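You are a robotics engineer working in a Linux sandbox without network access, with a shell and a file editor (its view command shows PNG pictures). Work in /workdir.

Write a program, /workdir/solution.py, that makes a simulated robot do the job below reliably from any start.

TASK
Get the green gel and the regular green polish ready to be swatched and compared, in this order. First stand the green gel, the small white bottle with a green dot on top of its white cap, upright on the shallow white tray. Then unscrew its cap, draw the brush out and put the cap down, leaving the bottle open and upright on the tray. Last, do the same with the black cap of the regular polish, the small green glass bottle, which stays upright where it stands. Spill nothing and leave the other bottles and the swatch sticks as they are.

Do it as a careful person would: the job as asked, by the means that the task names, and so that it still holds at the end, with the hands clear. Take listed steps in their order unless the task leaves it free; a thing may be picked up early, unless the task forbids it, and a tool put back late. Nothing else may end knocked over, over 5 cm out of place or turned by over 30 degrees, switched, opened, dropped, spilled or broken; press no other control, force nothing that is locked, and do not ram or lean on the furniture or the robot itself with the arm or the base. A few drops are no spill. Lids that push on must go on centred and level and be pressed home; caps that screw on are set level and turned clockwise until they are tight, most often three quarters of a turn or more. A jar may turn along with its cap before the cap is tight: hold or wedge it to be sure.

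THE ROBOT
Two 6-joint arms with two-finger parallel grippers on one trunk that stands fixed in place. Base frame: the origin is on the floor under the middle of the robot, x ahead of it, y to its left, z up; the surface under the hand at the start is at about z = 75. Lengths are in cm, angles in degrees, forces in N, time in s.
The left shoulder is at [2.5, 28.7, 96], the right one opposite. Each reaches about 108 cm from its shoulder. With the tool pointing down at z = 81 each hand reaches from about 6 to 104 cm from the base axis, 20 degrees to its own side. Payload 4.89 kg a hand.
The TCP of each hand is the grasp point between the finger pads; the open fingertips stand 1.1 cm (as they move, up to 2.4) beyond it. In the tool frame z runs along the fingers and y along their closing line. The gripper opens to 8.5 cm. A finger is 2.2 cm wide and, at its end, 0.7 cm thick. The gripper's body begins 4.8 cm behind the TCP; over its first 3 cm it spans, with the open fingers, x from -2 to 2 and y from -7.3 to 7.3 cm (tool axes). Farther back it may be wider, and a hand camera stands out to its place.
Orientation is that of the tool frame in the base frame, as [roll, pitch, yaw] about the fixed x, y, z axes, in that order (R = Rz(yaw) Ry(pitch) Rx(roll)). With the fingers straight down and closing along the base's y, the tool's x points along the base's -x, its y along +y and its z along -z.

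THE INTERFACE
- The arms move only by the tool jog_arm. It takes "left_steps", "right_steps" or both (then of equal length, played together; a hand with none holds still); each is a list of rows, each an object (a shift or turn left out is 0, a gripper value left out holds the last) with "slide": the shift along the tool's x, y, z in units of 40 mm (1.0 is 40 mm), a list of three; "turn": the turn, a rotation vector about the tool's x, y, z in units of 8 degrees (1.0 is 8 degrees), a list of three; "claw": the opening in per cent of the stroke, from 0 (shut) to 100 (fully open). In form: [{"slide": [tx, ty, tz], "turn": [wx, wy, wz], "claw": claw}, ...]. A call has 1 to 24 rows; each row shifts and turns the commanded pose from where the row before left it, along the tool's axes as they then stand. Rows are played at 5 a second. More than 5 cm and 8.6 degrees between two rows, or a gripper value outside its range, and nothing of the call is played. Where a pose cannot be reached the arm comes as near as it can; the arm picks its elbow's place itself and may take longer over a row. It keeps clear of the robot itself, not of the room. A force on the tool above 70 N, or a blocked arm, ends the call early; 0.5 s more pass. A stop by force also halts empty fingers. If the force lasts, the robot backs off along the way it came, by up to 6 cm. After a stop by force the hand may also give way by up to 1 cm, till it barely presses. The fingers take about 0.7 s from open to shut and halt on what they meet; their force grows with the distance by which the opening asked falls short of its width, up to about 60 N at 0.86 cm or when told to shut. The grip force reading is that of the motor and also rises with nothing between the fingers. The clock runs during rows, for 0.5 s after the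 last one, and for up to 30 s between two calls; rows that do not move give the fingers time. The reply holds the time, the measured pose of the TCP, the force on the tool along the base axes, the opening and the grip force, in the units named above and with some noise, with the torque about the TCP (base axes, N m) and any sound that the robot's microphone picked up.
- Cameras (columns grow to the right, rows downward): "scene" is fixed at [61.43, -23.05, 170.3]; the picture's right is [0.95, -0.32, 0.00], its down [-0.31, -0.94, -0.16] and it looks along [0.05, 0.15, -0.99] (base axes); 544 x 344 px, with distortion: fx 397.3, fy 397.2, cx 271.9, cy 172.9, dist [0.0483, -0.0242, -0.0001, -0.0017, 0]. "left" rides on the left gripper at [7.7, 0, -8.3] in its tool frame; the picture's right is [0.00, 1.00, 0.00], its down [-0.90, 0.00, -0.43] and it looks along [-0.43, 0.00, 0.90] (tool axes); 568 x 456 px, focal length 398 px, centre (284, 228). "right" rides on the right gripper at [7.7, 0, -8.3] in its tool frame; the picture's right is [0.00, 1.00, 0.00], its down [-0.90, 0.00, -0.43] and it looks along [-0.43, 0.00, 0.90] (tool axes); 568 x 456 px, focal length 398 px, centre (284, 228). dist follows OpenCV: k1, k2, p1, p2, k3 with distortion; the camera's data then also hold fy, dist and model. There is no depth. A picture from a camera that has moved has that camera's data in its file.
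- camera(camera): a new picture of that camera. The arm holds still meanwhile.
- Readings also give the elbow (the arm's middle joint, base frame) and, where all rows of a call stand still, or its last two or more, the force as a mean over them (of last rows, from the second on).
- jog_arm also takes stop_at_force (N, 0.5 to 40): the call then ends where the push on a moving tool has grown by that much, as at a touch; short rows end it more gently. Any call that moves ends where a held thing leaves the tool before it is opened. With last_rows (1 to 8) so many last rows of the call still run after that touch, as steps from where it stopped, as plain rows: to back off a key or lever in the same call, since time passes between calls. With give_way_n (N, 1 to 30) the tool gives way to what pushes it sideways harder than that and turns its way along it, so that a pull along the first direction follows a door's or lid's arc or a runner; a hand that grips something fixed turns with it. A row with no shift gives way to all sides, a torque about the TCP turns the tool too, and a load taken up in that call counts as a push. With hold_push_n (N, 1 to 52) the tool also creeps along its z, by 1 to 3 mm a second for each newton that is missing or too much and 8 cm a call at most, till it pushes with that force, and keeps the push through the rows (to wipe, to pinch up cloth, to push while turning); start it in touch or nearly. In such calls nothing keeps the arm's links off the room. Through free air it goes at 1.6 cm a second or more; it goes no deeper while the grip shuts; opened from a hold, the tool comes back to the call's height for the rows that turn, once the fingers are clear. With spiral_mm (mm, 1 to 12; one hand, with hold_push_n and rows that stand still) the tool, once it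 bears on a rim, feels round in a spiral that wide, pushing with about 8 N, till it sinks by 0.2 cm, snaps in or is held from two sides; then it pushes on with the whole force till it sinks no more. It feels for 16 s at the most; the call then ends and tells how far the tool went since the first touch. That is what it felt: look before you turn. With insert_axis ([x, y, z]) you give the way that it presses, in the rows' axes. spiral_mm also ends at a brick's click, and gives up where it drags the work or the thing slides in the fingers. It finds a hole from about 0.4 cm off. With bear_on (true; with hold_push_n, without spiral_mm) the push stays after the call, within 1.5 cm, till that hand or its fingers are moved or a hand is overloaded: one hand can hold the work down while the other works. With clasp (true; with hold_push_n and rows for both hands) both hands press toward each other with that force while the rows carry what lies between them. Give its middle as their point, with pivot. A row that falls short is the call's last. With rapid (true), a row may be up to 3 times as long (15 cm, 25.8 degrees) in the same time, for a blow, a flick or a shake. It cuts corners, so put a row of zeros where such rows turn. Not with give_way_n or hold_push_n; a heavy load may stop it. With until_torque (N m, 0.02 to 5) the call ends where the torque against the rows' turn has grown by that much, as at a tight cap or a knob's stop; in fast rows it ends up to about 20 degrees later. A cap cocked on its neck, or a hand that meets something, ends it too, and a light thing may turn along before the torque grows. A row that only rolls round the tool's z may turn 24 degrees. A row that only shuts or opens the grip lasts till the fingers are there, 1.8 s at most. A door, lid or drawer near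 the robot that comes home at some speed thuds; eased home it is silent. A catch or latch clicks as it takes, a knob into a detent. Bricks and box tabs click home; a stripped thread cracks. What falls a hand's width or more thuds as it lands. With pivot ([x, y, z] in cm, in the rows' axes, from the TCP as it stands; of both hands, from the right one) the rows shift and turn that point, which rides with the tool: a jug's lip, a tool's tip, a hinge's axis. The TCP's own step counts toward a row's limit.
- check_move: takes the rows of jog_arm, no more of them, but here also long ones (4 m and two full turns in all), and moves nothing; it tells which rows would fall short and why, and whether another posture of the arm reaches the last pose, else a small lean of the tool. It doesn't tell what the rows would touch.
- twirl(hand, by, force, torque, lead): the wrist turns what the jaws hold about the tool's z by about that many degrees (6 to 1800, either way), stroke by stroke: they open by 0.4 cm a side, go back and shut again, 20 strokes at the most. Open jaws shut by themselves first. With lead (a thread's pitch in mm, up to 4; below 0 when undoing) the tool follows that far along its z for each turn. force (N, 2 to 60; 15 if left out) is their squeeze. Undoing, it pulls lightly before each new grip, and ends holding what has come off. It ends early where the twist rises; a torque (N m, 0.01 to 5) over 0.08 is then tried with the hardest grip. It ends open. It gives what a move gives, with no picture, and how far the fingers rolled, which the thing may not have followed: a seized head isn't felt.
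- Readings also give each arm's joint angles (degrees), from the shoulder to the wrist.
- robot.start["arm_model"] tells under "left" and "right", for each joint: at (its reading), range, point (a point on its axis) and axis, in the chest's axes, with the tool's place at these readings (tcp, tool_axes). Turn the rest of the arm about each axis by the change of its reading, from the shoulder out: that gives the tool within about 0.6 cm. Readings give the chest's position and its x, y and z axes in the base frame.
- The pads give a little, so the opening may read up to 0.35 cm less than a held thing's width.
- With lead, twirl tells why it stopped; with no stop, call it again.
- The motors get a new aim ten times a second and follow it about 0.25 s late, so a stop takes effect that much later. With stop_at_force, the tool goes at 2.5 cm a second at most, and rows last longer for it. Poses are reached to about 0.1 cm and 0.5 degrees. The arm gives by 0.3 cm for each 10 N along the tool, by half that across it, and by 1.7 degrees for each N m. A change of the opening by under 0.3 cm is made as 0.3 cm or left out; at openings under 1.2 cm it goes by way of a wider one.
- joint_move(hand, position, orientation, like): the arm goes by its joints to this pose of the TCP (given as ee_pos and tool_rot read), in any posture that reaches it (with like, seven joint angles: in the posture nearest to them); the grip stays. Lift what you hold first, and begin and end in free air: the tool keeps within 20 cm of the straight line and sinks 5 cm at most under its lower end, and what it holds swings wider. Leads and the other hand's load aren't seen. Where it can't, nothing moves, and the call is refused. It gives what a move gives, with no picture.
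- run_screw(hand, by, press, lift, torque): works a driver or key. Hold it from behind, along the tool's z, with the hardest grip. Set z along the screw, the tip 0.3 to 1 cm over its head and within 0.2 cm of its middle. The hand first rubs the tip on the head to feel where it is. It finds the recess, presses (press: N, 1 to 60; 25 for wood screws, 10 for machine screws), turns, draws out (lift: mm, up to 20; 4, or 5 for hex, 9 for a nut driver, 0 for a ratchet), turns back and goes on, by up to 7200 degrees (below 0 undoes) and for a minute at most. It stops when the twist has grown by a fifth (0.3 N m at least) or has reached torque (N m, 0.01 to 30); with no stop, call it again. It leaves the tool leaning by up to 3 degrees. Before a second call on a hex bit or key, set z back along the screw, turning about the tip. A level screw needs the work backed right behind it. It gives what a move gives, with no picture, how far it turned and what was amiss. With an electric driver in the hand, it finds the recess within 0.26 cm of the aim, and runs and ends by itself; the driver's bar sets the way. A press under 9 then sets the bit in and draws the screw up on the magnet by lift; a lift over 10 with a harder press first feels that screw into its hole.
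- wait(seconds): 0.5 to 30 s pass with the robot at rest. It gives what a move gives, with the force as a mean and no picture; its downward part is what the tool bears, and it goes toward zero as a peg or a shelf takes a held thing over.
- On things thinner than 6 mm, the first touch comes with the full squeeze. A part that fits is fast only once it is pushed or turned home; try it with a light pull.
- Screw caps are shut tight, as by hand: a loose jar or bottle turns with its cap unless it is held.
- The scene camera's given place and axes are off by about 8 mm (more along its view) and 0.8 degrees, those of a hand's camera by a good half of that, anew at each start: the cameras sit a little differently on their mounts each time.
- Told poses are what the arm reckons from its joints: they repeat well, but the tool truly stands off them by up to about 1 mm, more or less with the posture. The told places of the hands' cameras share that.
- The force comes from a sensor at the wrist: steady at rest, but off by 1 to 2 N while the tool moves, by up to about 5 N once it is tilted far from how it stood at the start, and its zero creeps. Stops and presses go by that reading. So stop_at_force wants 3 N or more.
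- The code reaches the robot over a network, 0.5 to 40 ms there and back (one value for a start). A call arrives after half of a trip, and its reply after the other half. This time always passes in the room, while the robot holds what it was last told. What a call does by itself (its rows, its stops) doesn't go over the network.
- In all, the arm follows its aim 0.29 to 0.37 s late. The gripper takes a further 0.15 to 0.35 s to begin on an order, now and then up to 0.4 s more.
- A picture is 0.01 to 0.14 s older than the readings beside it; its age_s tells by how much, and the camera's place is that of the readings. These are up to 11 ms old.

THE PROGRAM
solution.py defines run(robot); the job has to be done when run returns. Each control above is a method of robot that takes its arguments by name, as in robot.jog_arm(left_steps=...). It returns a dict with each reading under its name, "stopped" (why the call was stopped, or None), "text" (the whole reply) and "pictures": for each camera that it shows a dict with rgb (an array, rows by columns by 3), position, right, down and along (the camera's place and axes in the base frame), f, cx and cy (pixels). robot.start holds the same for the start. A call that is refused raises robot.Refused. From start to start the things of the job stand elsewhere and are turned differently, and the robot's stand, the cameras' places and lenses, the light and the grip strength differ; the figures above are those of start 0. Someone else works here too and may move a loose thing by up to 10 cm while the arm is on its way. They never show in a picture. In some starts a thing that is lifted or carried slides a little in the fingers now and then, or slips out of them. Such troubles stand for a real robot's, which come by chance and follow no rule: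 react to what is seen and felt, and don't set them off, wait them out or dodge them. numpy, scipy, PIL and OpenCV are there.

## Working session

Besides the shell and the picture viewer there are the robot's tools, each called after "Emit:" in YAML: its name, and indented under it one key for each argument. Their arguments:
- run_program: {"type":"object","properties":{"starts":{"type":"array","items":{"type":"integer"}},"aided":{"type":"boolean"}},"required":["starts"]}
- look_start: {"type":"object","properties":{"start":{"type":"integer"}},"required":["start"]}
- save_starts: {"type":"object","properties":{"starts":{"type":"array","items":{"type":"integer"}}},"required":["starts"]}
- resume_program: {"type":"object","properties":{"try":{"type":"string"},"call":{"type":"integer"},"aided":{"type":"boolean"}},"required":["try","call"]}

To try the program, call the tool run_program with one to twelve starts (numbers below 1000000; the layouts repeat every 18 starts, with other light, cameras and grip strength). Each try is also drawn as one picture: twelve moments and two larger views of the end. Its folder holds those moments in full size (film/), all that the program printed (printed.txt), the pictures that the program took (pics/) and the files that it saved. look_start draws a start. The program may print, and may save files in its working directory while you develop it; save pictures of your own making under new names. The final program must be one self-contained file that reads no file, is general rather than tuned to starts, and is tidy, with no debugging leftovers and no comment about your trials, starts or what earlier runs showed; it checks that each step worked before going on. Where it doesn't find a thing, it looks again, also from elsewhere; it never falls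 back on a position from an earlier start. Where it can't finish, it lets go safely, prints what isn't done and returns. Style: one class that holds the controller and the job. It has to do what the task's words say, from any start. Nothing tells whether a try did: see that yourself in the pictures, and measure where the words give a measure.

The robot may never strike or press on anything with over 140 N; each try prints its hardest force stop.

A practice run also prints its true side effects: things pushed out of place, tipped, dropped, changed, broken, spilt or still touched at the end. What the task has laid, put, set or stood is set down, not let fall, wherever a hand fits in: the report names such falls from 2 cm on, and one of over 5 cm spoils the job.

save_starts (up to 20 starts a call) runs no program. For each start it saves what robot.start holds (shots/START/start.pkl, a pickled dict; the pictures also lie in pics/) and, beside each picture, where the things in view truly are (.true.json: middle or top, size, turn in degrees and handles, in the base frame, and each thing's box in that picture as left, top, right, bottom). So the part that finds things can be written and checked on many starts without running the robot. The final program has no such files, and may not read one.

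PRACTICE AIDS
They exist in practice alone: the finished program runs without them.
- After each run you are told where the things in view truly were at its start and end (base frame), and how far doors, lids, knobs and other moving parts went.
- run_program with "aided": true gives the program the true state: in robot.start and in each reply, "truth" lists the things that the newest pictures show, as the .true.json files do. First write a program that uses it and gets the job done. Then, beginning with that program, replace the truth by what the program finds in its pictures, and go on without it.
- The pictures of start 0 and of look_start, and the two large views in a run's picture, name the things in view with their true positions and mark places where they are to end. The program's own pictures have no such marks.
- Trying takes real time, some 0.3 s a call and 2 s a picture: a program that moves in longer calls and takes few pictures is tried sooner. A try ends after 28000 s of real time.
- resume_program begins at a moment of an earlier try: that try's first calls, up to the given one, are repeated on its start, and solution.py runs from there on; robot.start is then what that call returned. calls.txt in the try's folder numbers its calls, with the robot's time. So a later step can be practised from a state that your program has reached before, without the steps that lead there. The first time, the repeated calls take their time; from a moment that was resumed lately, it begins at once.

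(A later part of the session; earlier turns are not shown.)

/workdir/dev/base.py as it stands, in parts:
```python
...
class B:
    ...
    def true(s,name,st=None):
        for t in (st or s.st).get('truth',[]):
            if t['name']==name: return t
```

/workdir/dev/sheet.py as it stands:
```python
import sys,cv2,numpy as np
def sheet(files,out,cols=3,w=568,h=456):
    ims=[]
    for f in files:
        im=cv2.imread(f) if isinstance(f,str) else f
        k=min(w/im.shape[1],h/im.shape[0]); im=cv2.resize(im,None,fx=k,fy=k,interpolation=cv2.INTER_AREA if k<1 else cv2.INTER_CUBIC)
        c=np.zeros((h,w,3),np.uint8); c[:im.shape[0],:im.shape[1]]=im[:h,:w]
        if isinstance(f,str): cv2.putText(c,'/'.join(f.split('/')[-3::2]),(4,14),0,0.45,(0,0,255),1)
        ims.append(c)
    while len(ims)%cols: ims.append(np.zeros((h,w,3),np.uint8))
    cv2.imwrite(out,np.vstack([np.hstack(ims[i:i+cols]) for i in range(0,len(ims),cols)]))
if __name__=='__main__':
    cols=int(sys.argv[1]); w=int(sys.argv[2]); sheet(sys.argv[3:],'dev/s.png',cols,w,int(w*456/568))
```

View /workdir/dev/s.png

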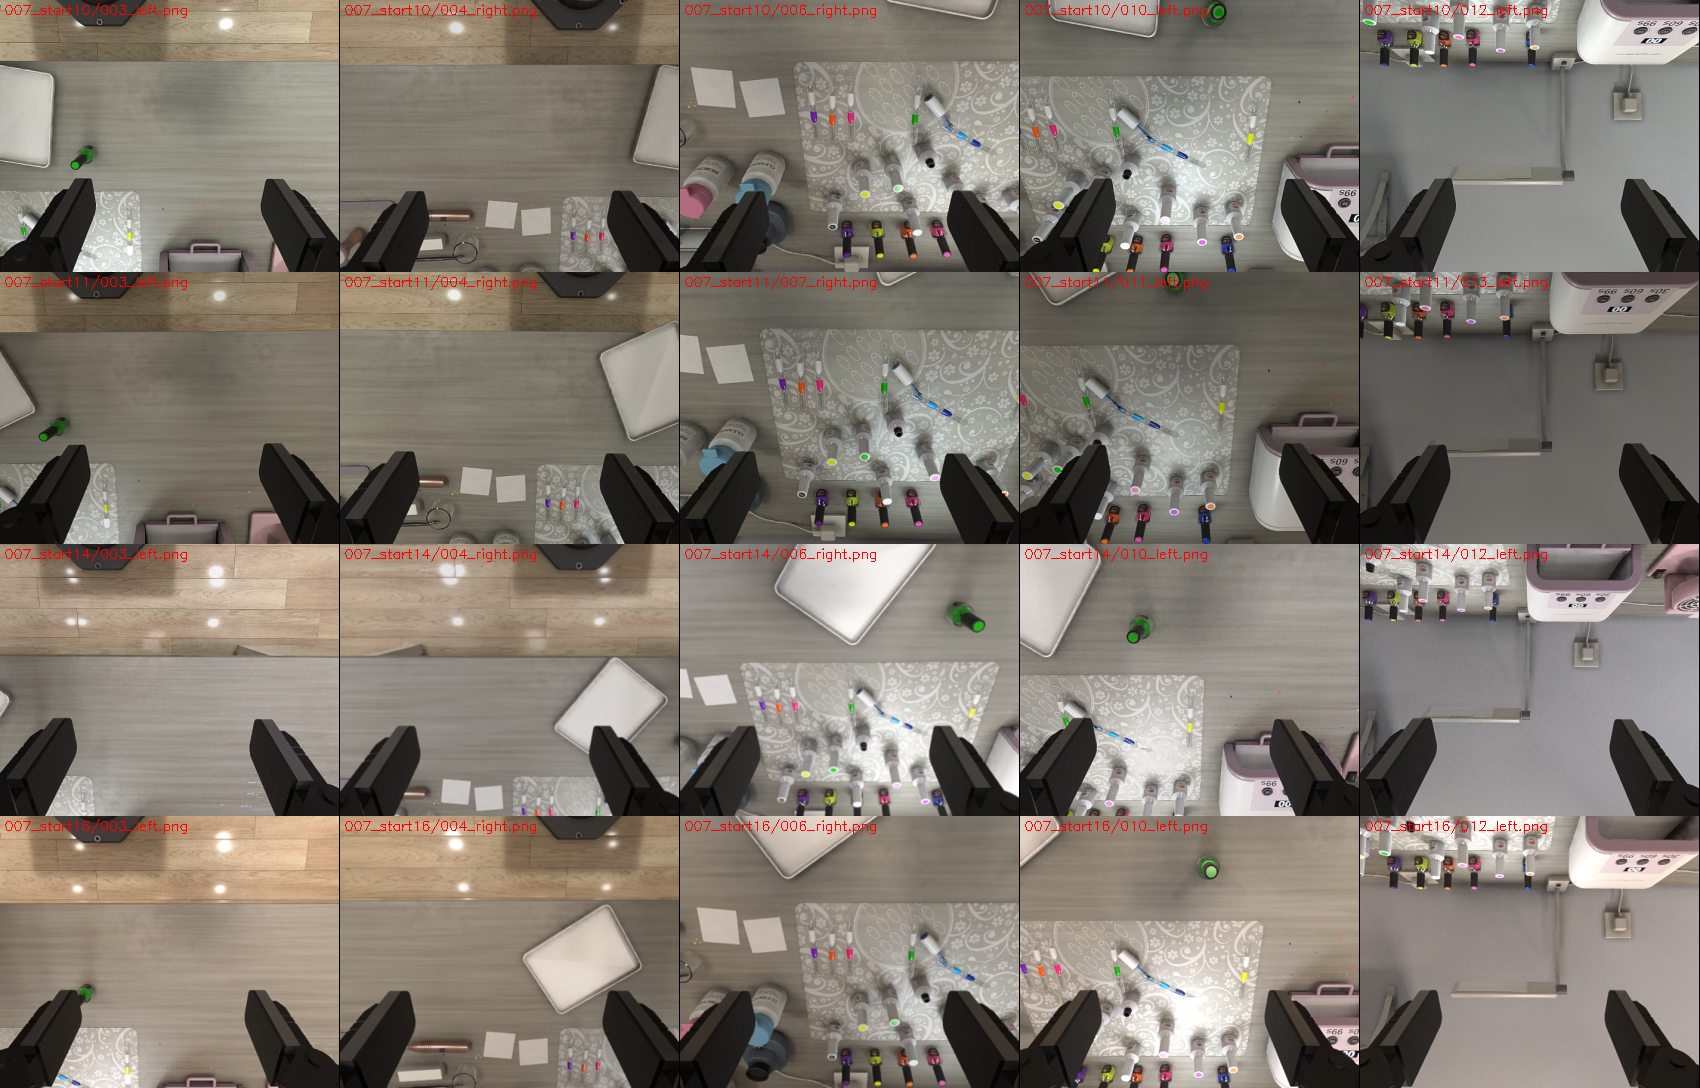

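```bash
cd /workdir; cat > dev/vis.py <<'E'
import cv2, numpy as np
from scipy import ndimage
TABLE=75.0; CELL=0.5
GX=np.arange(30,125,CELL); GY=np.arange(-80,80,CELL)
DOT_RADIUS=0.62
TRAY=(19.0,15.0); TRAY_RIM=1.2
class V:
    @staticmethod
    def project(view, points):
        local = (points - view["origin"]) @ view["axes"]
        depth = np.maximum(local[..., 2], 1e-3)
        x, y = local[..., 0] / depth, local[..., 1] / depth
        k1, k2, p1, p2, k3 = view["dist"]
        r2 = np.minimum(x * x + y * y, 1.5)
        radial = 1 + r2 * (k1 + r2 * (k2 + r2 * k3))
        u = x * radial + 2 * p1 * x * y + p2 * (r2 + 2 * x * x)
        v = y * radial + p1 * (r2 + 2 * y * y) + 2 * p2 * x * y
        return np.stack([u, v], -1) * view["focal"] + view["centre"]
    @staticmethod
    def cast(view, pixels, height):
        flat = (np.asarray(pixels, float) - view["centre"]) / view["focal"]
        flat = cv2.undistortPoints(flat.reshape(-1, 1, 2), np.eye(3), view["dist"]).reshape(flat.shape)
        rays = np.concatenate([flat, np.ones_like(flat[..., :1])], -1) @ view["axes"].T
        return view["origin"] + rays * (height - view["origin"][2]) / np.minimum(rays[..., 2:], -1e-3)
    def sample(self, view, points):
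        pixels = np.clip(self.project(view, points), -9, 9999).astype(np.float32)
        colour = cv2.remap(view["rgb"], pixels[..., 0], pixels[..., 1], cv2.INTER_LINEAR, borderMode=cv2.BORDER_REPLICATE)
        seen = ((pixels >= 1) & (pixels <= np.array(view["rgb"].shape[1::-1]) - 2)).all(-1)
        return colour, seen
    @staticmethod
    def lattice(xs, ys, height):
        x, y = np.meshgrid(xs, ys, indexing="ij")
        return np.stack([x, y, np.full_like(x, height)], -1)
    def dots(self, view, kind, height):
        rgb = cv2.GaussianBlur(view["rgb"], (0, 0), 0.8)
        green = (rgb[..., 1] - np.maximum(rgb[..., 0], rgb[..., 2])) / (rgb[..., 1] + 12)
        angles = np.linspace(0, 2 * np.pi, 24, endpoint=False)
        circle = np.stack([np.cos(angles), np.sin(angles), 0 * angles], -1)[None]
        found = []
        for level in (0.3, 0.18, 0.09, 0.42):
            outlines, _ = cv2.findContours((green > level).astype(np.uint8), cv2.RETR_EXTERNAL, cv2.CHAIN_APPROX_NONE)
            for outline in outlines:
                if len(outline) < 16:
                    continue
                flat = self.cast(view, outline[:, 0], height)
                shape = cv2.moments(flat[:, :2].astype(np.float32))
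                if shape["m00"] < 0.3:
                    continue
                middle = np.array([shape["m10"] / shape["m00"], shape["m01"] / shape["m00"], height])
                spread = np.linalg.norm(flat - middle, axis=1)
                radius = spread.mean()
                if not 0.72 < radius / DOT_RADIUS < 1.25 or spread.std() > 0.12 * radius:
                    continue
                inner, _ = self.sample(view, middle + 0.5 * radius * circle)
                ring, seen = self.sample(view, middle + (radius + 0.15) * circle)
                lightness = np.median(ring[..., 2]) / np.median(inner[..., 1])
                fits = lightness > 0.55 if kind == "gel" else lightness < 0.45
                if fits and seen.all() and all(np.linalg.norm(middle - f[0]) > 1 for f in found):
                    found.append((middle,level,radius,spread.std()/radius,lightness))
        return found
    def tray_in(self, view, middle, reach, angles, cell):
        span = np.arange(-reach - 12, reach + 12 + cell / 2, cell)
        plane = self.lattice(span, span, 0.0)
        long, short = (round(side / 2 / cell) for side in TRAY)
        best = (-np.inf, None, None)
        for angle in angles:
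            c, s = np.cos(np.radians(angle)), np.sin(np.radians(angle))
            points = plane @ np.array([[c, s, 0], [-s, c, 0], [0, 0, 1]]) + [middle[0], middle[1], TABLE + TRAY_RIM]
            colour, seen = self.sample(view, points)
            white = ndimage.gaussian_filter(np.log(colour.min(-1) + 10), 0.2 / cell)
            known = seen & (colour.max(-1) > 0.35 * np.median(colour[seen][:, 1])) if seen.any() else seen
            known = ndimage.binary_erosion(known, iterations=round(0.8 / cell))
            score = 0
            for axis, (across, along) in enumerate(((long, short), (short, long))):
                shift = round(0.5 / cell)
                rise = np.roll(white, -shift, axis) - np.roll(white, shift, axis)
                rise = ndimage.uniform_filter1d(np.clip(rise / 0.25, -1, 1) * known, 2 * along - round(2 / cell), 1 - axis)
                score = score + (np.roll(rise, across, axis) - np.roll(rise, -across, axis)) / 4
            rough = np.clip(ndimage.gaussian_gradient_magnitude(white, 0.2 / cell) / cell / 0.15, 0, 1) * known
            score -= 0.5*ndimage.uniform_filter(rough, (2 * long - round(4 / cell), 2 * short - round(4 / cell)))
            score[np.abs(plane).max(-1) > reach] = -np.inf
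            peak = np.unravel_index(np.argmax(score), score.shape)
            if score[peak] > best[0]:
                best = (score[peak], points[peak][:2], angle)
        return best
    def bare_in(self, view):
        points = self.lattice(GX, GY, TABLE)
        colour, seen = self.sample(view, points)
        tone = np.log(ndimage.gaussian_filter(colour, (0.7, 0.7, 0)) + 8)
        light = tone[..., 1]
        tint = ndimage.gaussian_filter(tone[..., [0, 2]] - light[..., None], (1, 1, 0))
        edge = ndimage.gaussian_gradient_magnitude(light, 0.7) / CELL
        smooth = seen & (edge < 0.09) & (colour[..., 1] > 55)
        front = smooth & (np.abs(points[..., 0] - 63) < 9)
        if front.sum() < 400:
            return np.zeros_like(seen)
        shade = light - np.median(light[front])
        plain = smooth & (shade > -0.6) & (shade < 0.3) & (np.abs(tint - np.median(tint[front], 0)).max(-1) < 0.07)
        labels, count = ndimage.label(ndimage.binary_opening(plain, np.ones((5, 5))))
        areas = np.bincount(labels[front], minlength=count + 1) * CELL ** 2
        areas[0] = 0
        return areas[labels] > 60
def mkview(p):
    return dict(rgb=np.asarray(p['rgb'],np.float32),origin=np.array(p['position'],float),axes=np.column_stack([p['right'],p['down'],p['along']]),
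      focal=np.array([p['f'],p.get('fy',p['f'])]),centre=np.array([p['cx'],p['cy']])-0.5,dist=np.array(p.get('dist',np.zeros(5)),float))
def loadview(f):
    import json
    p=json.load(open(f[:-4]+'.json')); p['rgb']=cv2.imread(f)[...,::-1]; return mkview(p)
def truth(s):
    import json
    T={}
    for c in ['scene','left','right']:
        for t in json.load(open(f'/workdir/shots/{s%18}/pics/000_{c}.true.json'))['things']: T.setdefault(t['name'],t)
    return T
E
cat > dev/t1.py <<'E'
import sys,glob,time; sys.path.insert(0,'dev')
from vis import *
from sheet import sheet
v=V(); ims=[]
for s in range(38):
    T=truth(s); t=T['white swatch tray']; line=f'{s}'
    for c in ('scene','right'):
        w=loadview(f'shots/{s}/pics/000_{c}.png')
        sc,p,a=v.tray_in(w,(62,-5),45,range(0,180,5),0.5)
        line+=f' {c} {sc:.2f} {np.round(p-t["centre"][:2],1)} {(a-t["yaw"]+90)%180-90:.0f}'
        if c=='scene' and s<20:
            b=v.bare_in(w); col,_=v.sample(w,v.lattice(GX,GY,75.)); im=col[...,::-1].astype(np.uint8).copy(); im[b,1]=200; ims.append(im)
    print(line)
sheet(ims,'dev/s.png',4,400,238)
for f in sorted(glob.glob('runs/007*/pics/*t.png')):
    s=int(f.split('/')[1].split('start')[1]); T=truth(s); w=loadview(f); o=''
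    for k,n in (('gel','green gel bottle'),('polish','green polish bottle')):
        for d in v.dots(w,k,82.75): o+=f' {k} {np.round(d[0][:2]-T[n]["centre"][:2],1)} {np.round(d[1:],2)}'
    if o: print(f[9:],o)
E
time python3 dev/t1.py
```

```text
0 scene 0.94 [-0.1 -0.9] 1 right 0.75 [-0.1  0.6] 1
1 scene 0.95 [1.9 0.1] -1 right 0.78 [0.5 0.1] -1
2 scene 0.95 [ 0.3 -0.9] 0 right 0.48 [-0.6 -0.3] 0
3 scene 0.90 [ 1. -2.] 1 right 0.71 [0.2 0.9] 1
4 scene 0.68 [1.4 0. ] -3 right 0.48 [-1.1 -0.4] 2
5 scene 0.68 [-0.6  0.8] -3 right 0.58 [-0.4  0.6] 2
6 scene 0.97 [-0.7  0.7] -1 right 0.56 [-0.7  0.2] -1
7 scene 0.97 [ 0.4 -0.8] 2 right 0.45 [-0.  -0.4] 2
8 scene 0.97 [1.2 0.5] -1 right 0.80 [ 0.6 -0.3] -1
9 scene 0.82 [-0.2  0.7] 0 right 0.62 [0.3 0.7] 0
10 scene 0.88 [-0.7  0.3] 0 right 0.55 [0.4 0.6] 0
11 scene 0.95 [0.6 0.2] 0 right 0.80 [-0.3 -0.2] 0
12 scene 0.78 [ 0.7 -0.1] -2 right 0.76 [-0.4  0.2] -2
13 scene 0.84 [-0.7 -0.5] 0 right 0.45 [ 0.2 -0.1] 0
14 scene 0.92 [-0.   0.2] 1 right 0.57 [ 0.4 -0.1] 1
15 scene 0.81 [-0.7 -0.1] 2 right 0.79 [0.4 0.3] 2
16 scene 0.95 [0.2 1.5] 2 right 0.86 [-1.1 -0.1] 2
17 scene 0.87 [ 1.4 -0.3] -1 right 0.91 [-0.2 -0.1] -1
18 scene 0.96 [0.9 0.1] 1 right 0.82 [-0.1 -0.4] 1
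19 scene 0.97 [-0.9 -0.6] -1 right 0.70 [0.5 0.8] -1
20 scene 0.86 [-0.5  0.4] 0 right 0.89 [ 0.1 -0.5] 0
21 scene 0.84 [1.2 1.1] -4 right 0.64 [-0.1 -0.2] -4
22 scene 0.85 [ 0.6 -2.1] -3 right 0.35 [1.9 2.7] -88
23 scene 0.84 [-0.2 -1. ] 2 right 0.54 [ 0.1 -0.3] 2
24 scene 0.93 [-0.7 -0.3] -1 right 0.33 [-0.7 -0.3] -1
25 scene 0.94 [-0.4  0.6] 2 right 0.88 [-0.4 -0.1] 2
26 scene 0.96 [0.9 0.1] -1 right 0.85 [-0.5 -0.1] -1
27 scene 0.96 [0.3 1.7] 0 right 0.56 [0.5 0.8] -5
28 scene 0.92 [-0.3 -0.3] 0 right 0.29 [ 24.4 -11.9] -80
29 scene 0.91 [-1.1 -2.2] 0 right 0.40 [-1.3 -0.6] 0
30 scene 0.86 [-0.   0.5] -2 right 0.61 [ 0.7 -0.1] -2
31 scene 0.85 [-1.6 -0.8] 0 right 0.54 [-0.2 -0.3] 0
32 scene 0.93 [-0.3 -0.2] 1 right 0.64 [0.2 0. ] -4
33 scene 0.73 [ 1.3 -0.8] 2 right 0.90 [-0.1  0.3] 2
34 scene 0.89 [-0.1 -2.4] 2 right 0.74 [ 0.3 -0.3] 2
35 scene 0.84 [ 2.  -0.7] -1 right 0.95 [0.2 0.5] -1
36 scene 0.93 [-0.1  0.1] 1 right 0.45 [-0.6 -0.4] 1
37 scene 0.96 [ 0.5 -0.6] -1 right 0.69 [-0.6 -0.3] -1
start10/pics/000_left.png  gel [-27.1  20. ] [0.18 0.73 0.03 0.56] polish [0.  0.4] [0.3  0.7  0.03 0.33]
start10/pics/003_left.png  gel [-27.1  20. ] [0.18 0.76 0.04 0.68] polish [-0.   0.4] [0.42 0.68 0.03 0.35]
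start10/pics/006_right.png  gel [1.3 0.7] [0.09 0.6  0.09 0.93]
start10/pics/010_left.png  polish [0.1 0.4] [0.3  0.63 0.04 0.21]
start10/pics/012_left.png  gel [0.4 0.4] [0.3  0.54 0.09 1.04]
start11/pics/000_left.png  gel [-27.3  19.7] [0.09 0.75 0.03 0.58] polish [-0.2  0.1] [0.3  0.69 0.03 0.36]
start11/pics/003_left.png  gel [-27.2  19.7] [0.18 0.77 0.04 0.65] polish [-0.1  0.1] [0.3  0.71 0.04 0.42]
start11/pics/007_right.png  gel [0.3 0.2] [0.3  0.54 0.05 1.07]
start11/pics/011_left.png  gel [0.  0.1] [0.3  0.57 0.08 1.07]
start14/pics/000_left.png  gel [-27.7  19.4] [0.18 0.76 0.04 0.71] polish [-0.6 -0.3] [0.42 0.64 0.05 0.39]
start14/pics/006_right.png  gel [ 0.  -0.2] [0.3  0.46 0.08 0.87] gel [-27.1  19.3] [0.18 0.75 0.03 0.64] polish [-0.  -0.2] [0.42 0.67 0.03 0.42]
start14/pics/010_left.png  gel [-27.6  19.4] [0.09 0.76 0.03 0.73] polish [-0.5 -0.2] [0.3  0.68 0.04 0.38]
start16/pics/000_left.png  gel [-27.5  19.6] [0.18 0.72 0.03 0.58] polish [-0.4 -0. ] [0.42 0.66 0.03 0.38]
start16/pics/006_right.png  gel [-0.   0.2] [0.18 0.52 0.05 0.94]
start16/pics/012_left.png  gel [-0.1 -0.1] [0.09 0.68 0.11 0.83]
real	0m45.257s
user	0m44.900s
sys	0m0.421s
```

View /workdir/dev/s.png

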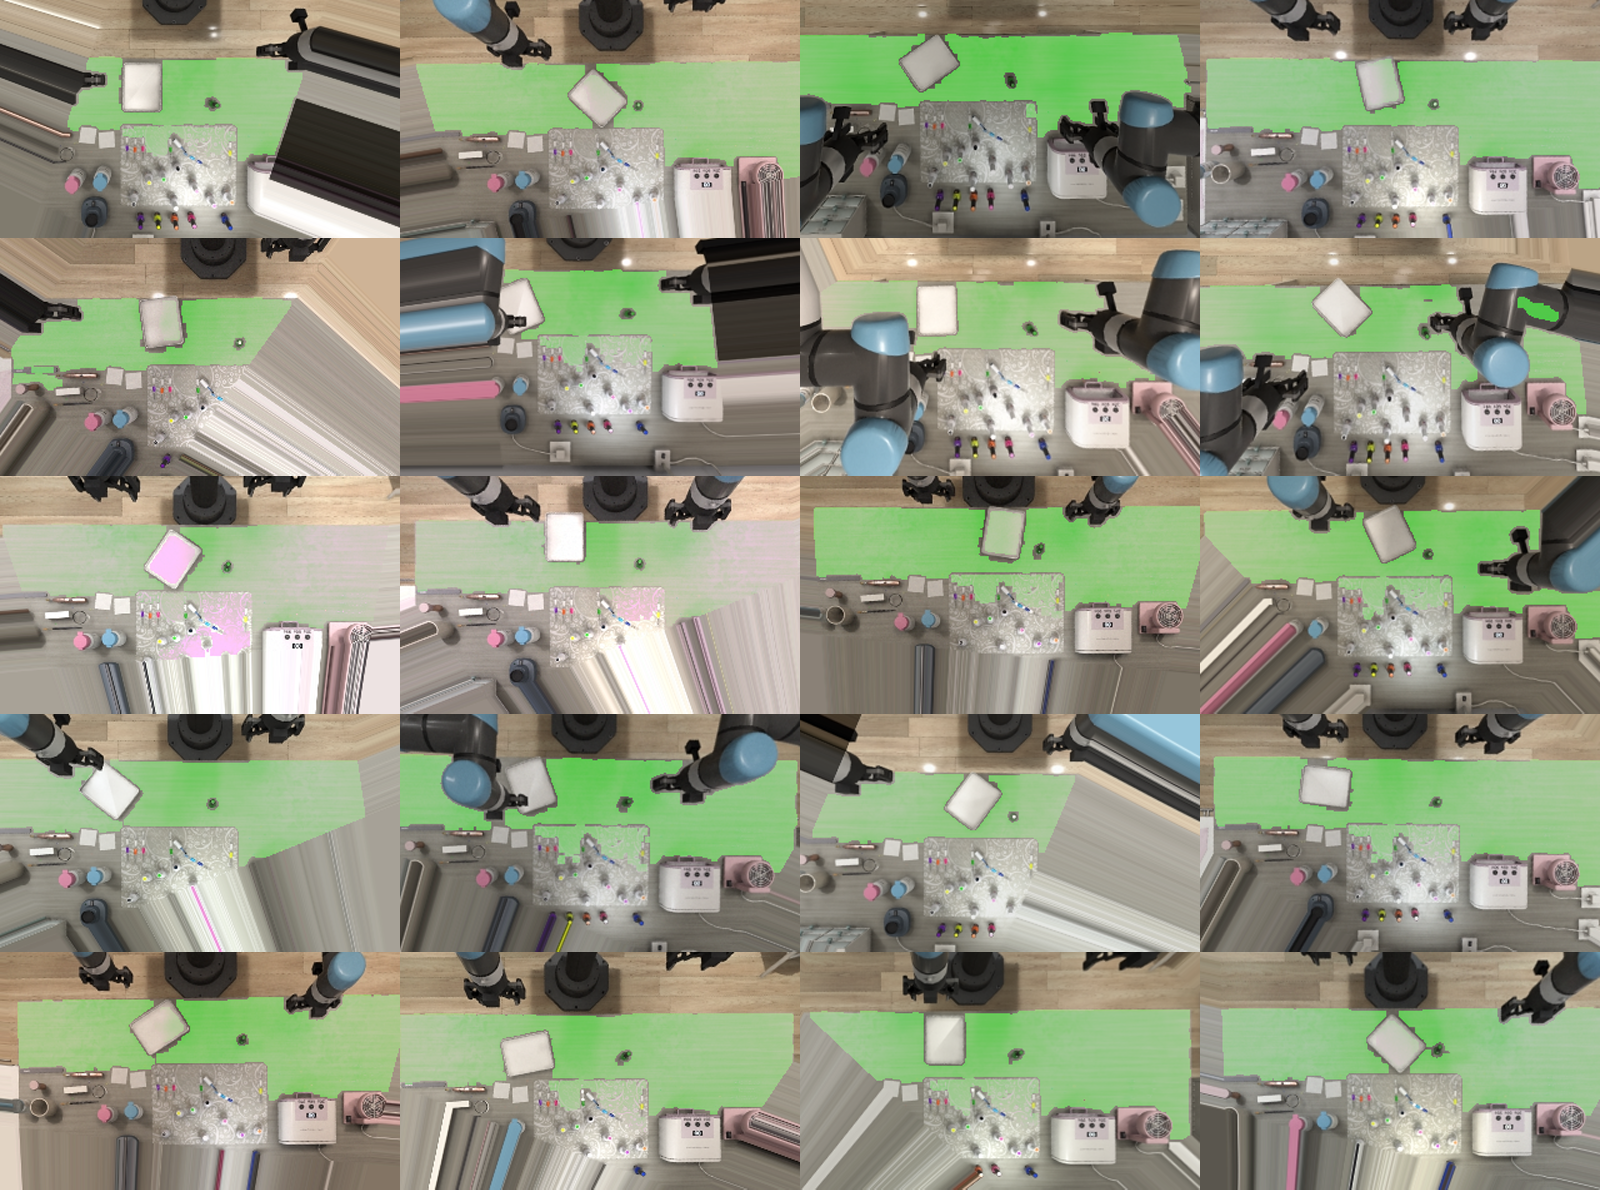

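```bash
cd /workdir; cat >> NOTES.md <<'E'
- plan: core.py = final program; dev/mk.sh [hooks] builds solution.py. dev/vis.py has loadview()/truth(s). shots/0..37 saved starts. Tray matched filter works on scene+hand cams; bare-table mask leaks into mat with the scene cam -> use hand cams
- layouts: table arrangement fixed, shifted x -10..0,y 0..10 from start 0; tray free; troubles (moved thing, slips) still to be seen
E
cat > dev/t2.py <<'E'
import sys; sys.path.insert(0,'dev')
from vis import *
k=568/340
# lamp bar ends, two layouts, expressed in start-0 coordinates
obs={'joint':[('runs/007_start10/pics/012_left.png',(1567-1360,176),(10,-10)),('runs/007_start14/pics/012_left.png',(1525-1360,716-544),(0,0)),('runs/007_start11/pics/013_left.png',(1546-1360,446-272),(10,-5)),('runs/007_start16/pics/012_left.png',(1560-1360,989-816),(5,-10))],
'end':[('runs/007_start10/pics/012_left.png',(1452-1360,179),(10,-10)),('runs/007_start16/pics/012_left.png',(1453-1360,992-816),(5,-10))]}
for n,o in obs.items():
    A=0;B=0
    for f,px,sh in o:
        w=loadview(f); d=w['axes']@np.r_[(np.array(px)*k-w['centre'])/w['focal'],1]; d/=np.linalg.norm(d); M=np.eye(3)-np.outer(d,d); A=A+M; B=B+M@(w['origin']+[*sh,0])
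    print(n,np.linalg.solve(A,B))
E
python3 dev/t2.py
cat > core.py <<'E'
"""Stand the green gel on the swatch tray, then open it and the green polish.

One hand holds a bottle from the side while the other unscrews its cap from above, draws the
brush out and lays the cap on bare table. Lengths are in cm and angles in degrees.
"""
import itertools

import cv2
import numpy as np
from scipy import ndimage
from scipy.optimize import least_squares
from scipy.spatial.transform import Rotation

HANDS = ("left", "right")
OTHER = {"left": "right", "right": "left"}
SIDE = {"left": 1, "right": -1}
UP = np.array([0.0, 0.0, 1.0])
STROKE = 8.5

# The table and the things on it; heights of a bottle count from its foot.
TABLE = 75.0
TRAY_SIZE, TRAY_RIM, TRAY_FLOOR = np.array([19.0, 15.0]), 1.2, 0.2
BODY_RADIUS, NECK_TOP, CAP_TOP, CAP_RADIUS, DOT_RADIUS = 1.65, 5.2, 7.7, 0.92, 0.61
CAP_LENGTH, PITCH = 7.0, 0.27
CLUTTER_HEIGHT = 10.5

# The grid of the table map.
CELL = 0.5
GRID_X, GRID_Y = np.arange(30, 125, CELL), np.arange(-80, 80, CELL)

# How the hands take hold.
HOLD_DIP, HOLD_HEIGHT, HOLD_REACH = 26, 2.2, 1.2
TWIST_HEIGHT, TWIST_SWING = 7.9, 45
PICK_HEIGHT, PICK_REACH, CARRY_HEIGHT = 6.3, 0.8, 2.6
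LAY_DIP, LAY_HEIGHT = 20.5, 2.82

# The gripper as balls (x, y, z, radius) in the tool frame: fingers, links, side box and camera.
GRIPPER = np.array(
    [(x, y, z, r) for y in (-1, 1) for x, y, z, r in (
        (0, 3.2 * y, 1.0, 1.3), (0, 5.0 * y, -3.5, 1.8), (0, 5.6 * y, -8.0, 1.8),
        (-5.3, 1.2 * y, -8.8, 0.4), (-5.3, 1.2 * y, -12.3, 0.4))]
    + [(0, 0, -7.0, 2.2), (8.2, 0, -10.2, 1.9)])
HELD_CAP = np.array([(0, 0, 3.0, 1.0), (0, 0, 6.8, 0.5)])


class NailJob:
    """The controller and the job. A step that cannot go on raises RuntimeError."""

    def __init__(self, robot):
        self.robot = robot
        self.state = dict(robot.start)
        self.arms = {hand: self.measure_arm(hand) for hand in HANDS}
        self.load = {hand: np.empty((0, 4)) for hand in HANDS}
        self.mount = {camera: np.zeros(6) for camera in HANDS + ("scene",)}
        self.sightings = []
        self.tray = None
        self.foot = {}
        self.caps = {}
        self.opened = set()
        self.bare_room = None
        self.clutter_room = None

    # ------------------------------------------------------------------ poses

    @staticmethod
    def level(heading):
        """The level unit vector of a heading."""
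        return np.array([np.cos(np.radians(heading)), np.sin(np.radians(heading)), 0.0])

    @staticmethod
    def bearing(vector):
        return np.degrees(np.arctan2(vector[1], vector[0]))

    def facing(self, heading, dip, roll=0):
        """Tool axes that point along a heading, dipped below level.

        At roll 0 the camera is under or behind the hand, at roll 180 on top of it.
        """
        z = np.cos(np.radians(dip)) * self.level(heading) - np.sin(np.radians(dip)) * UP
        y = self.level(heading + 90)
        spin = Rotation.from_euler("z", roll, degrees=True).as_matrix()
        return np.column_stack([np.cross(y, z), y, z]) @ spin

    def encode(self, place, axes):
        """A pose as place, lean from the vertical and yaw, in which paths run straight."""
        hinge = np.cross(-UP, axes[:, 2])
        sine = np.linalg.norm(hinge)
        lean = hinge * np.degrees(np.arctan2(sine, -axes[2, 2])) / max(sine, 1e-9)
        yaw = self.bearing(Rotation.from_rotvec(-lean, degrees=True).apply(axes[:, 0]))
        return np.r_[place, lean[:2], yaw]

    def decode(self, code):
        x = self.level(code[5])
        upright = np.column_stack([x, np.cross(-UP, x), -UP])
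        return code[:3], Rotation.from_rotvec([*code[3:5], 0], degrees=True).as_matrix() @ upright

    def path(self, codes, step, turn):
        """Poses through the encoded ones, no more than step and turn apart."""
        poses = []
        for start, end in zip(codes, codes[1:]):
            change = end - start
            size = max(np.linalg.norm(change[:3]) / step,
                       np.hypot(np.linalg.norm(change[3:5]) * 1.2, change[5] * 1.2) / turn)
            count = int(np.ceil(size - 1e-6))
            poses += [self.decode(start + change * (i + 1) / count) for i in range(count)]
        return poses

    # ------------------------------------------------------------- controller

    def pose(self, hand):
        axes = Rotation.from_euler("xyz", self.state[f"{hand}_tool_rot"], degrees=True)
        return np.array(self.state[f"{hand}_ee_pos"], float), axes.as_matrix()

    def gap(self, hand):
        return self.state[f"{hand}_finger_gap"]

    def force(self, hand):
        return np.array(self.state.get(f"{hand}_mean force", self.state[f"{hand}_force"]))

    @staticmethod
    def rows(poses):
        """The rows of jog_arm that lead from the first pose through the others."""
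        return [{"slide": (axes.T @ (goal - place) / 4).tolist(),
                 "turn": (Rotation.from_matrix(axes.T @ turned).as_rotvec(degrees=True) / 8).tolist()}
                for (place, axes), (goal, turned) in zip(poses, poses[1:])]

    def jog(self, hand, rows, **options):
        """Play rows; False if the robot stopped them early."""
        for first in range(0, len(rows), 24):
            self.state = self.robot.jog_arm(**{f"{hand}_steps": rows[first:first + 24]}, **options)
            if self.state["stopped"]:
                return False
        return True

    def grip(self, hand, gap):
        self.jog(hand, [{"claw": 100 * gap / STROKE}])
        self.jog(hand, [{}, {}, {}])

    def follow(self, hand, poses, **options):
        """Go through poses and come to rest; False if stopped or left short of the last."""
        if not self.jog(hand, self.rows([self.pose(hand)] + poses) + [{}], **options):
            return False
        return not poses or np.linalg.norm(self.pose(hand)[0] - poses[-1][0]) < 1.0

    def move(self, hand, place, axes=None, step=2.0, **options):
        """Go straight to a pose near by."""
        start = self.encode(*self.pose(hand))
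        goal = self.encode(place, self.pose(hand)[1] if axes is None else axes)
        goal[5] = start[5] + (goal[5] - start[5] + 180) % 360 - 180
        return self.follow(hand, self.path([start, goal], step, 8), **options)

    def shift(self, hand, by, step=1.0, **options):
        return self.move(hand, self.pose(hand)[0] + by, step=step, **options)

    def route(self, hand, start, goal):
        """Encoded waypoints between two poses that keep clear of everything, or None."""
        first, last = self.encode(*start), self.encode(*goal)
        wanted = min(2.0, self.room(hand, [start]) - 0.3, self.room(hand, [goal]) - 0.3)
        if not np.isfinite(wanted):
            return None
        last[5] = first[5] + (last[5] - first[5] + 180) % 360 - 180
        higher = max(first[2], last[2])
        for height, upright, wrap in itertools.product(
                (None, higher, higher + 5, max(higher + 10, TABLE + 25)), (None, 0.5, 0, 1), (0, 360)):
            end = last - np.r_[np.zeros(5), wrap * np.sign(last[5] - first[5])]
            raised = [np.r_[code[:2], code[2] if height is None else height, code[3:]]
                      for code in (first, end)]
            if upright is not None:
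                middle = (raised[0] + upright * (raised[1] - raised[0])) * [1, 1, 1, 0, 0, 1]
                raised.insert(1, middle)
            codes = [first] + raised + [end]
            poses = [start] + self.path(codes, 3, 15)
            if self.room(hand, poses, wanted) >= wanted:
                return codes
        return None

    def travel(self, hand, place, axes, step=4.0):
        """Go to a pose in free air by a clear route; False if there is none or it was cut short."""
        codes = self.route(hand, self.pose(hand), (np.asarray(place, float), axes))
        return codes is not None and self.follow(hand, self.path(codes, step, 8))

    def park(self, hand):
        if not self.travel(hand, [54, 36 * SIDE[hand], TABLE + 35], self.facing(0, 100)):
            raise RuntimeError(f"the {hand} hand cannot get out of the way")

    # ------------------------------------------------------ reach and clearance

    def measure_arm(self, hand):
        """The arm's base and link lengths, from its model."""
        model = self.state["arm_model"][hand]
        chest = np.array(self.state["chest position"])
        base, shoulder, _, elbow, wrist, knuckle, _ = np.array(model["point"]) + chest
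        across, tool = np.array(model["axis"][1]), np.array(model["tool_axes"][2])
        to_tcp = np.array(model["tcp"]) + chest - knuckle
        return {"base": base, "side": (knuckle - base) @ across,
                "upper": np.linalg.norm(np.cross(elbow - shoulder, across)),
                "fore": np.linalg.norm(np.cross(wrist - elbow, across)),
                "link": np.linalg.norm(np.cross(to_tcp, tool)), "hand": to_tcp @ tool}

    def links(self, hand, place, axes, slack=1.0):
        """The arm at a tool pose as balls, and the roll of its last joint; None if out of reach."""
        arm, tool = self.arms[hand], axes[:, 2]
        base, upper, fore = arm["base"], arm["upper"], arm["fore"]
        hub = place - arm["hand"] * tool
        distance = np.linalg.norm((hub - base)[:2])
        if distance < 25:
            return None
        swing = self.bearing(hub - base) - np.degrees(np.arcsin(arm["side"] / distance))
        ahead, across = self.level(swing), self.level(swing + 90)
        link = np.cross(tool, across)
        if np.linalg.norm(link) < 0.28 * slack:
            return None
        link /= np.linalg.norm(link)
        offset = arm["side"] * across
        knuckle = hub - arm["link"] * link
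        wrist = knuckle - offset
        span = np.linalg.norm(wrist - base)
        if not 25 < span < upper + fore - slack:
            return None
        rise = (np.arcsin((wrist - base)[2] / span)
                + np.arccos((upper ** 2 + span ** 2 - fore ** 2) / (2 * upper * span)))
        elbow = base + upper * (np.cos(rise) * ahead + np.sin(rise) * UP)
        bones = ((base + offset, elbow + offset, 6.0, 6), (elbow, wrist, 4.5, 8),
                 (wrist - 0.15 * offset, knuckle, 4.5, 4), (knuckle - 2 * link, hub, 4.5, 4),
                 (hub - 2 * tool, place - 13 * tool, 4.2, 4))
        balls = [np.c_[np.linspace(start, end, count), np.full(count, radius)]
                 for start, end, radius, count in bones]
        return np.vstack(balls), np.degrees(np.arctan2(axes[:, 1] @ link, -axes[:, 0] @ link))

    def gripper(self, hand, place, axes):
        balls = np.vstack([GRIPPER, self.load[hand]])
        return np.c_[place + balls[:, :3] @ axes.T, balls[:, 3]]

    @staticmethod
    def apart(balls, others):
        """The smallest gap between two sets of balls."""
        between = np.linalg.norm(balls[:, None, :3] - others[None, :, :3], axis=-1)
        return (between - balls[:, None, 3] - others[None, :, 3]).min()

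    @staticmethod
    def read_map(grid, points):
        cells = (np.atleast_2d(points)[:, :2] - [GRID_X[0], GRID_Y[0]]) / CELL
        return ndimage.map_coordinates(grid, cells.T, order=1, mode="nearest")

    def outside_tray(self, points):
        """How far points lie outside the tray's outline; below zero inside it."""
        middle, turn = self.tray
        sides = np.column_stack([self.level(turn)[:2], self.level(turn + 90)[:2]])
        excess = np.abs((np.atleast_2d(points)[:, :2] - middle) @ sides) - TRAY_SIZE / 2
        return np.linalg.norm(np.maximum(excess, 0), axis=1) + np.minimum(excess.max(1), 0)

    def room_of(self, balls, skip=None):
        """The smallest gap between balls and the things on the table, but for the bottle skip."""
        def around(spot, radius):
            return np.linalg.norm(balls[:, :2] - spot[:2], axis=1) - radius

        things = [(around(foot, BODY_RADIUS), NECK_TOP + 0.2 if name in self.opened else CAP_TOP + 0.2)
                  for name, foot in self.foot.items() if name != skip]
        things += [(around(spot, CAP_LENGTH / 2), 2 * CAP_RADIUS) for spot in self.caps.values()]
        if self.clutter_room is not None:
            things.append((self.read_map(self.clutter_room, balls), CLUTTER_HEIGHT))
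        gaps = [np.hypot(np.maximum(beside, 0), np.maximum(balls[:, 2] - TABLE - height, 0)) - balls[:, 3]
                for beside, height in things]
        return np.min(gaps) if gaps else np.inf

    def room(self, hand, poses, enough=-np.inf, skip=None, partner=None):
        """The smallest gap that an arm keeps along poses; minus infinity where it cannot follow."""
        other = OTHER[hand]
        partner = partner or self.pose(other)
        partner_links = self.links(other, *partner, slack=0)
        partner_grip = self.gripper(other, *partner)
        least, last_roll = np.inf, None
        for place, axes in poses:
            reached = self.links(hand, place, axes)
            if reached is None:
                return -np.inf
            links, roll = reached
            if abs(roll) > 170 or (last_roll is not None and abs(roll - last_roll) > 120):
                return -np.inf
            last_roll = roll
            balls = np.vstack([links, self.gripper(hand, place, axes)])
            gaps = [least, (links[:, 2] - links[:, 3]).min() - TABLE, self.room_of(balls, skip)]
            if partner_links is not None:
                gaps.append(self.apart(balls, partner_links[0]))
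            if skip is None:
                gaps.append(self.apart(balls, partner_grip))
            least = min(gaps)
            if least < enough:
                break
        return least

    # ----------------------------------------------------------------- cameras

    def look(self, camera):
        """A new picture with its camera's data, corrected for how the camera really sits."""
        picture = self.robot.camera(camera=camera)["pictures"][camera]
        view = {"camera": camera, "rgb": np.asarray(picture["rgb"], np.float32),
                "told_origin": np.array(picture["position"], float),
                "told_axes": np.column_stack([picture["right"], picture["down"], picture["along"]]),
                "focal": np.array([picture["f"], picture.get("fy", picture["f"])]),
                "centre": np.array([picture["cx"], picture["cy"]]) - 0.5,
                "dist": np.array(picture.get("dist", np.zeros(5)), float)}
        return self.mounted(view, self.mount[camera])

    @staticmethod
    def mounted(view, mount):
        twist = Rotation.from_rotvec(mount[3:], degrees=True).as_matrix()
        return {**view, "origin": view["told_origin"] + view["told_axes"] @ mount[:3],
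                "axes": view["told_axes"] @ twist}

    @staticmethod
    def project(view, points):
        local = (points - view["origin"]) @ view["axes"]
        depth = np.maximum(local[..., 2], 1e-3)
        x, y = local[..., 0] / depth, local[..., 1] / depth
        k1, k2, p1, p2, k3 = view["dist"]
        r2 = np.minimum(x * x + y * y, 1.5)
        radial = 1 + r2 * (k1 + r2 * (k2 + r2 * k3))
        u = x * radial + 2 * p1 * x * y + p2 * (r2 + 2 * x * x)
        v = y * radial + p1 * (r2 + 2 * y * y) + 2 * p2 * x * y
        return np.stack([u, v], -1) * view["focal"] + view["centre"]

    @staticmethod
    def cast(view, pixels, height):
        """Where the rays of pixels meet a level plane."""
        flat = (np.asarray(pixels, float) - view["centre"]) / view["focal"]
        flat = cv2.undistortPoints(flat.reshape(-1, 1, 2), np.eye(3), view["dist"]).reshape(flat.shape)
        rays = np.concatenate([flat, np.ones_like(flat[..., :1])], -1) @ view["axes"].T
        return view["origin"] + rays * (height - view["origin"][2]) / np.minimum(rays[..., 2:], -1e-3)

    def sample(self, view, points):
        """The colours at a two-way array of points, and which of them lie in the picture."""
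        pixels = np.clip(self.project(view, points), -9, 9999).astype(np.float32)
        colours = cv2.remap(view["rgb"], pixels[..., 0], pixels[..., 1], cv2.INTER_LINEAR,
                            borderMode=cv2.BORDER_REPLICATE)
        return colours, ((pixels >= 1) & (pixels <= np.array(view["rgb"].shape[1::-1]) - 2)).all(-1)

    @staticmethod
    def lattice(xs, ys, height):
        x, y = np.meshgrid(xs, ys, indexing="ij")
        return np.stack([x, y, np.full_like(x, height)], -1)

    def dots_in(self, view, name, height):
        """The green dots at a height, on white caps for the gel and black ones for the polish."""
        rgb = cv2.GaussianBlur(view["rgb"], (0, 0), 0.8)
        green = (rgb[..., 1] - np.maximum(rgb[..., 0], rgb[..., 2])) / (rgb[..., 1] + 12)
        circle = np.array([self.level(angle) for angle in range(0, 360, 15)])
        rings = np.array([0.3, 0.7, 0.76, 0.82])[:, None, None] * circle
        dots = []
        for threshold in (0.3, 0.18, 0.42, 0.09):
            mask = (green > threshold).astype(np.uint8)
            for outline in cv2.findContours(mask, cv2.RETR_LIST, cv2.CHAIN_APPROX_NONE)[0]:
                if len(outline) < 16:
                    continue
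                rim = self.cast(view, outline[:, 0], height)
                shape = cv2.moments((rim - rim[0])[:, :2].astype(np.float32))
                if shape["m00"] < 0.3:
                    continue
                middle = rim[0] + np.array([shape["m10"], shape["m01"], 0]) / shape["m00"]
                radii = np.linalg.norm(rim - middle, axis=1)
                if not 0.7 < radii.mean() / DOT_RADIUS < 1.3 or radii.std() > 0.12 * radii.mean():
                    continue
                colours, seen = self.sample(view, middle + rings)
                tones = np.median(colours[..., 1], axis=1)
                contrast = tones[1:].min() / tones[0]
                fits = contrast > 0.8 if name == "gel" else contrast < 0.65
                if fits and seen.all() and all(np.linalg.norm(middle - dot) > 1 for dot in dots):
                    dots.append(middle)
        return dots

    def dot_near(self, view, name, guess, within):
        dots = [dot for dot in self.dots_in(view, name, guess[2]) if np.linalg.norm(dot - guess) < within]
        return min(dots, key=lambda dot: np.linalg.norm(dot - guess), default=None)

    def tray_in(self, view, middle, reach, turns, cell):
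        """The best match of the tray's bright, plain rectangle: score (1 at most), middle, turn."""
        span = np.arange(-reach - 12, reach + 12 + cell / 2, cell)
        plane = self.lattice(span, span, 0.0)
        halves = np.round(TRAY_SIZE / 2 / cell).astype(int)
        step, corner = round(0.5 / cell), round(2 / cell)
        best = (-np.inf, None, None)
        for turn in turns:
            points = plane @ [self.level(turn), self.level(turn + 90), UP] + [*middle[:2], TABLE + TRAY_RIM]
            colours, seen = self.sample(view, points)
            white = ndimage.gaussian_filter(np.log(colours.min(-1) + 10), 0.2 / cell)
            known = ndimage.binary_erosion(seen & (colours.max(-1) > 45), iterations=round(0.8 / cell))
            rough = np.clip(ndimage.gaussian_gradient_magnitude(white, 0.2 / cell) / cell / 0.15, 0, 1)
            score = -0.5 * ndimage.uniform_filter(rough * known, 2 * (halves - corner))
            for axis in (0, 1):
                rise = np.clip((np.roll(white, -step, axis) - np.roll(white, step, axis)) / 0.25, -1, 1)
                rise = ndimage.uniform_filter1d(rise * known, 2 * halves[1 - axis] - corner, 1 - axis)
                score += (np.roll(rise, halves[axis], axis) - np.roll(rise, -halves[axis], axis)) / 4
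            score[np.abs(plane).max(-1) > reach] = -np.inf
            peak = np.unravel_index(np.argmax(score), score.shape)
            if score[peak] > best[0]:
                best = (score[peak], points[peak][:2], turn)
        return best

    def bare_in(self, view):
        """The cells of the map in which a picture shows plain table."""
        fine = [np.arange(grid[0], grid[-1] + CELL, CELL / 2) for grid in (GRID_X, GRID_Y)]
        points = self.lattice(*fine, TABLE)
        colours, seen = self.sample(view, points)
        tone = np.log(ndimage.gaussian_filter(colours, (0.8, 0.8, 0)) + 8)
        light = tone[..., 1]
        tint = ndimage.gaussian_filter(tone[..., [0, 2]] - light[..., None], (2, 2, 0))
        edge = ndimage.gaussian_gradient_magnitude(light, 0.7) / (CELL / 2)
        smooth = seen & (edge < 0.1) & (colours[..., 1] > 45)
        smooth = ndimage.binary_opening(smooth, np.ones((13, 13)))
        front = smooth & (np.abs(points[..., 0] - 63) < 9)
        if front.sum() < 1500:
            return np.zeros_like(seen[::2, ::2])
        shade = light - np.median(light[front])
        plain = smooth & (shade > -0.6) & (shade < 0.3)
        plain &= np.abs(tint - np.median(tint[front], axis=0)).max(-1) < 0.07
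        labels, count = ndimage.label(ndimage.binary_opening(plain, np.ones((9, 9))))
        areas = np.bincount(labels[front], minlength=count + 1) * (CELL / 2) ** 2
        areas[0] = 0
        return (areas[labels] > 60)[::2, ::2]

    def fit_sightings(self, sightings):
        """Fit the hand cameras' mounts and the dots' places to all sightings of dots at rest."""
        def residuals(values):
            mounts = dict(zip(HANDS, values[:12].reshape(2, 6)))
            errors = [values[:12] / 0.3]
            for (guess, marks), dot in zip(sightings, values[12:].reshape(-1, 3)):
                errors.append([(dot[2] - guess[2]) / 0.1])
                for view, pixel in marks:
                    view = self.mounted(view, mounts[view["camera"]])
                    scale = np.linalg.norm(dot - view["origin"]) / view["focal"]
                    errors.append((self.project(view, dot) - pixel) * scale / 0.05)
            return np.concatenate(errors)

        start = np.concatenate([self.mount[hand] for hand in HANDS] + [guess for guess, _ in sightings])
        fit = least_squares(residuals, start)
        return fit.x[:12].reshape(2, 6), fit.x[-3:], np.abs(fit.fun).max()

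    # ------------------------------------------------------------ finding things

    def view_from(self, hand, place, dip):
        if self.travel(hand, place, self.facing(0, dip)):
            return self.look(hand)
        return None

    def survey(self):
        """Map the front of the table with both hand cameras, and note the bottles seen there."""
        views = []
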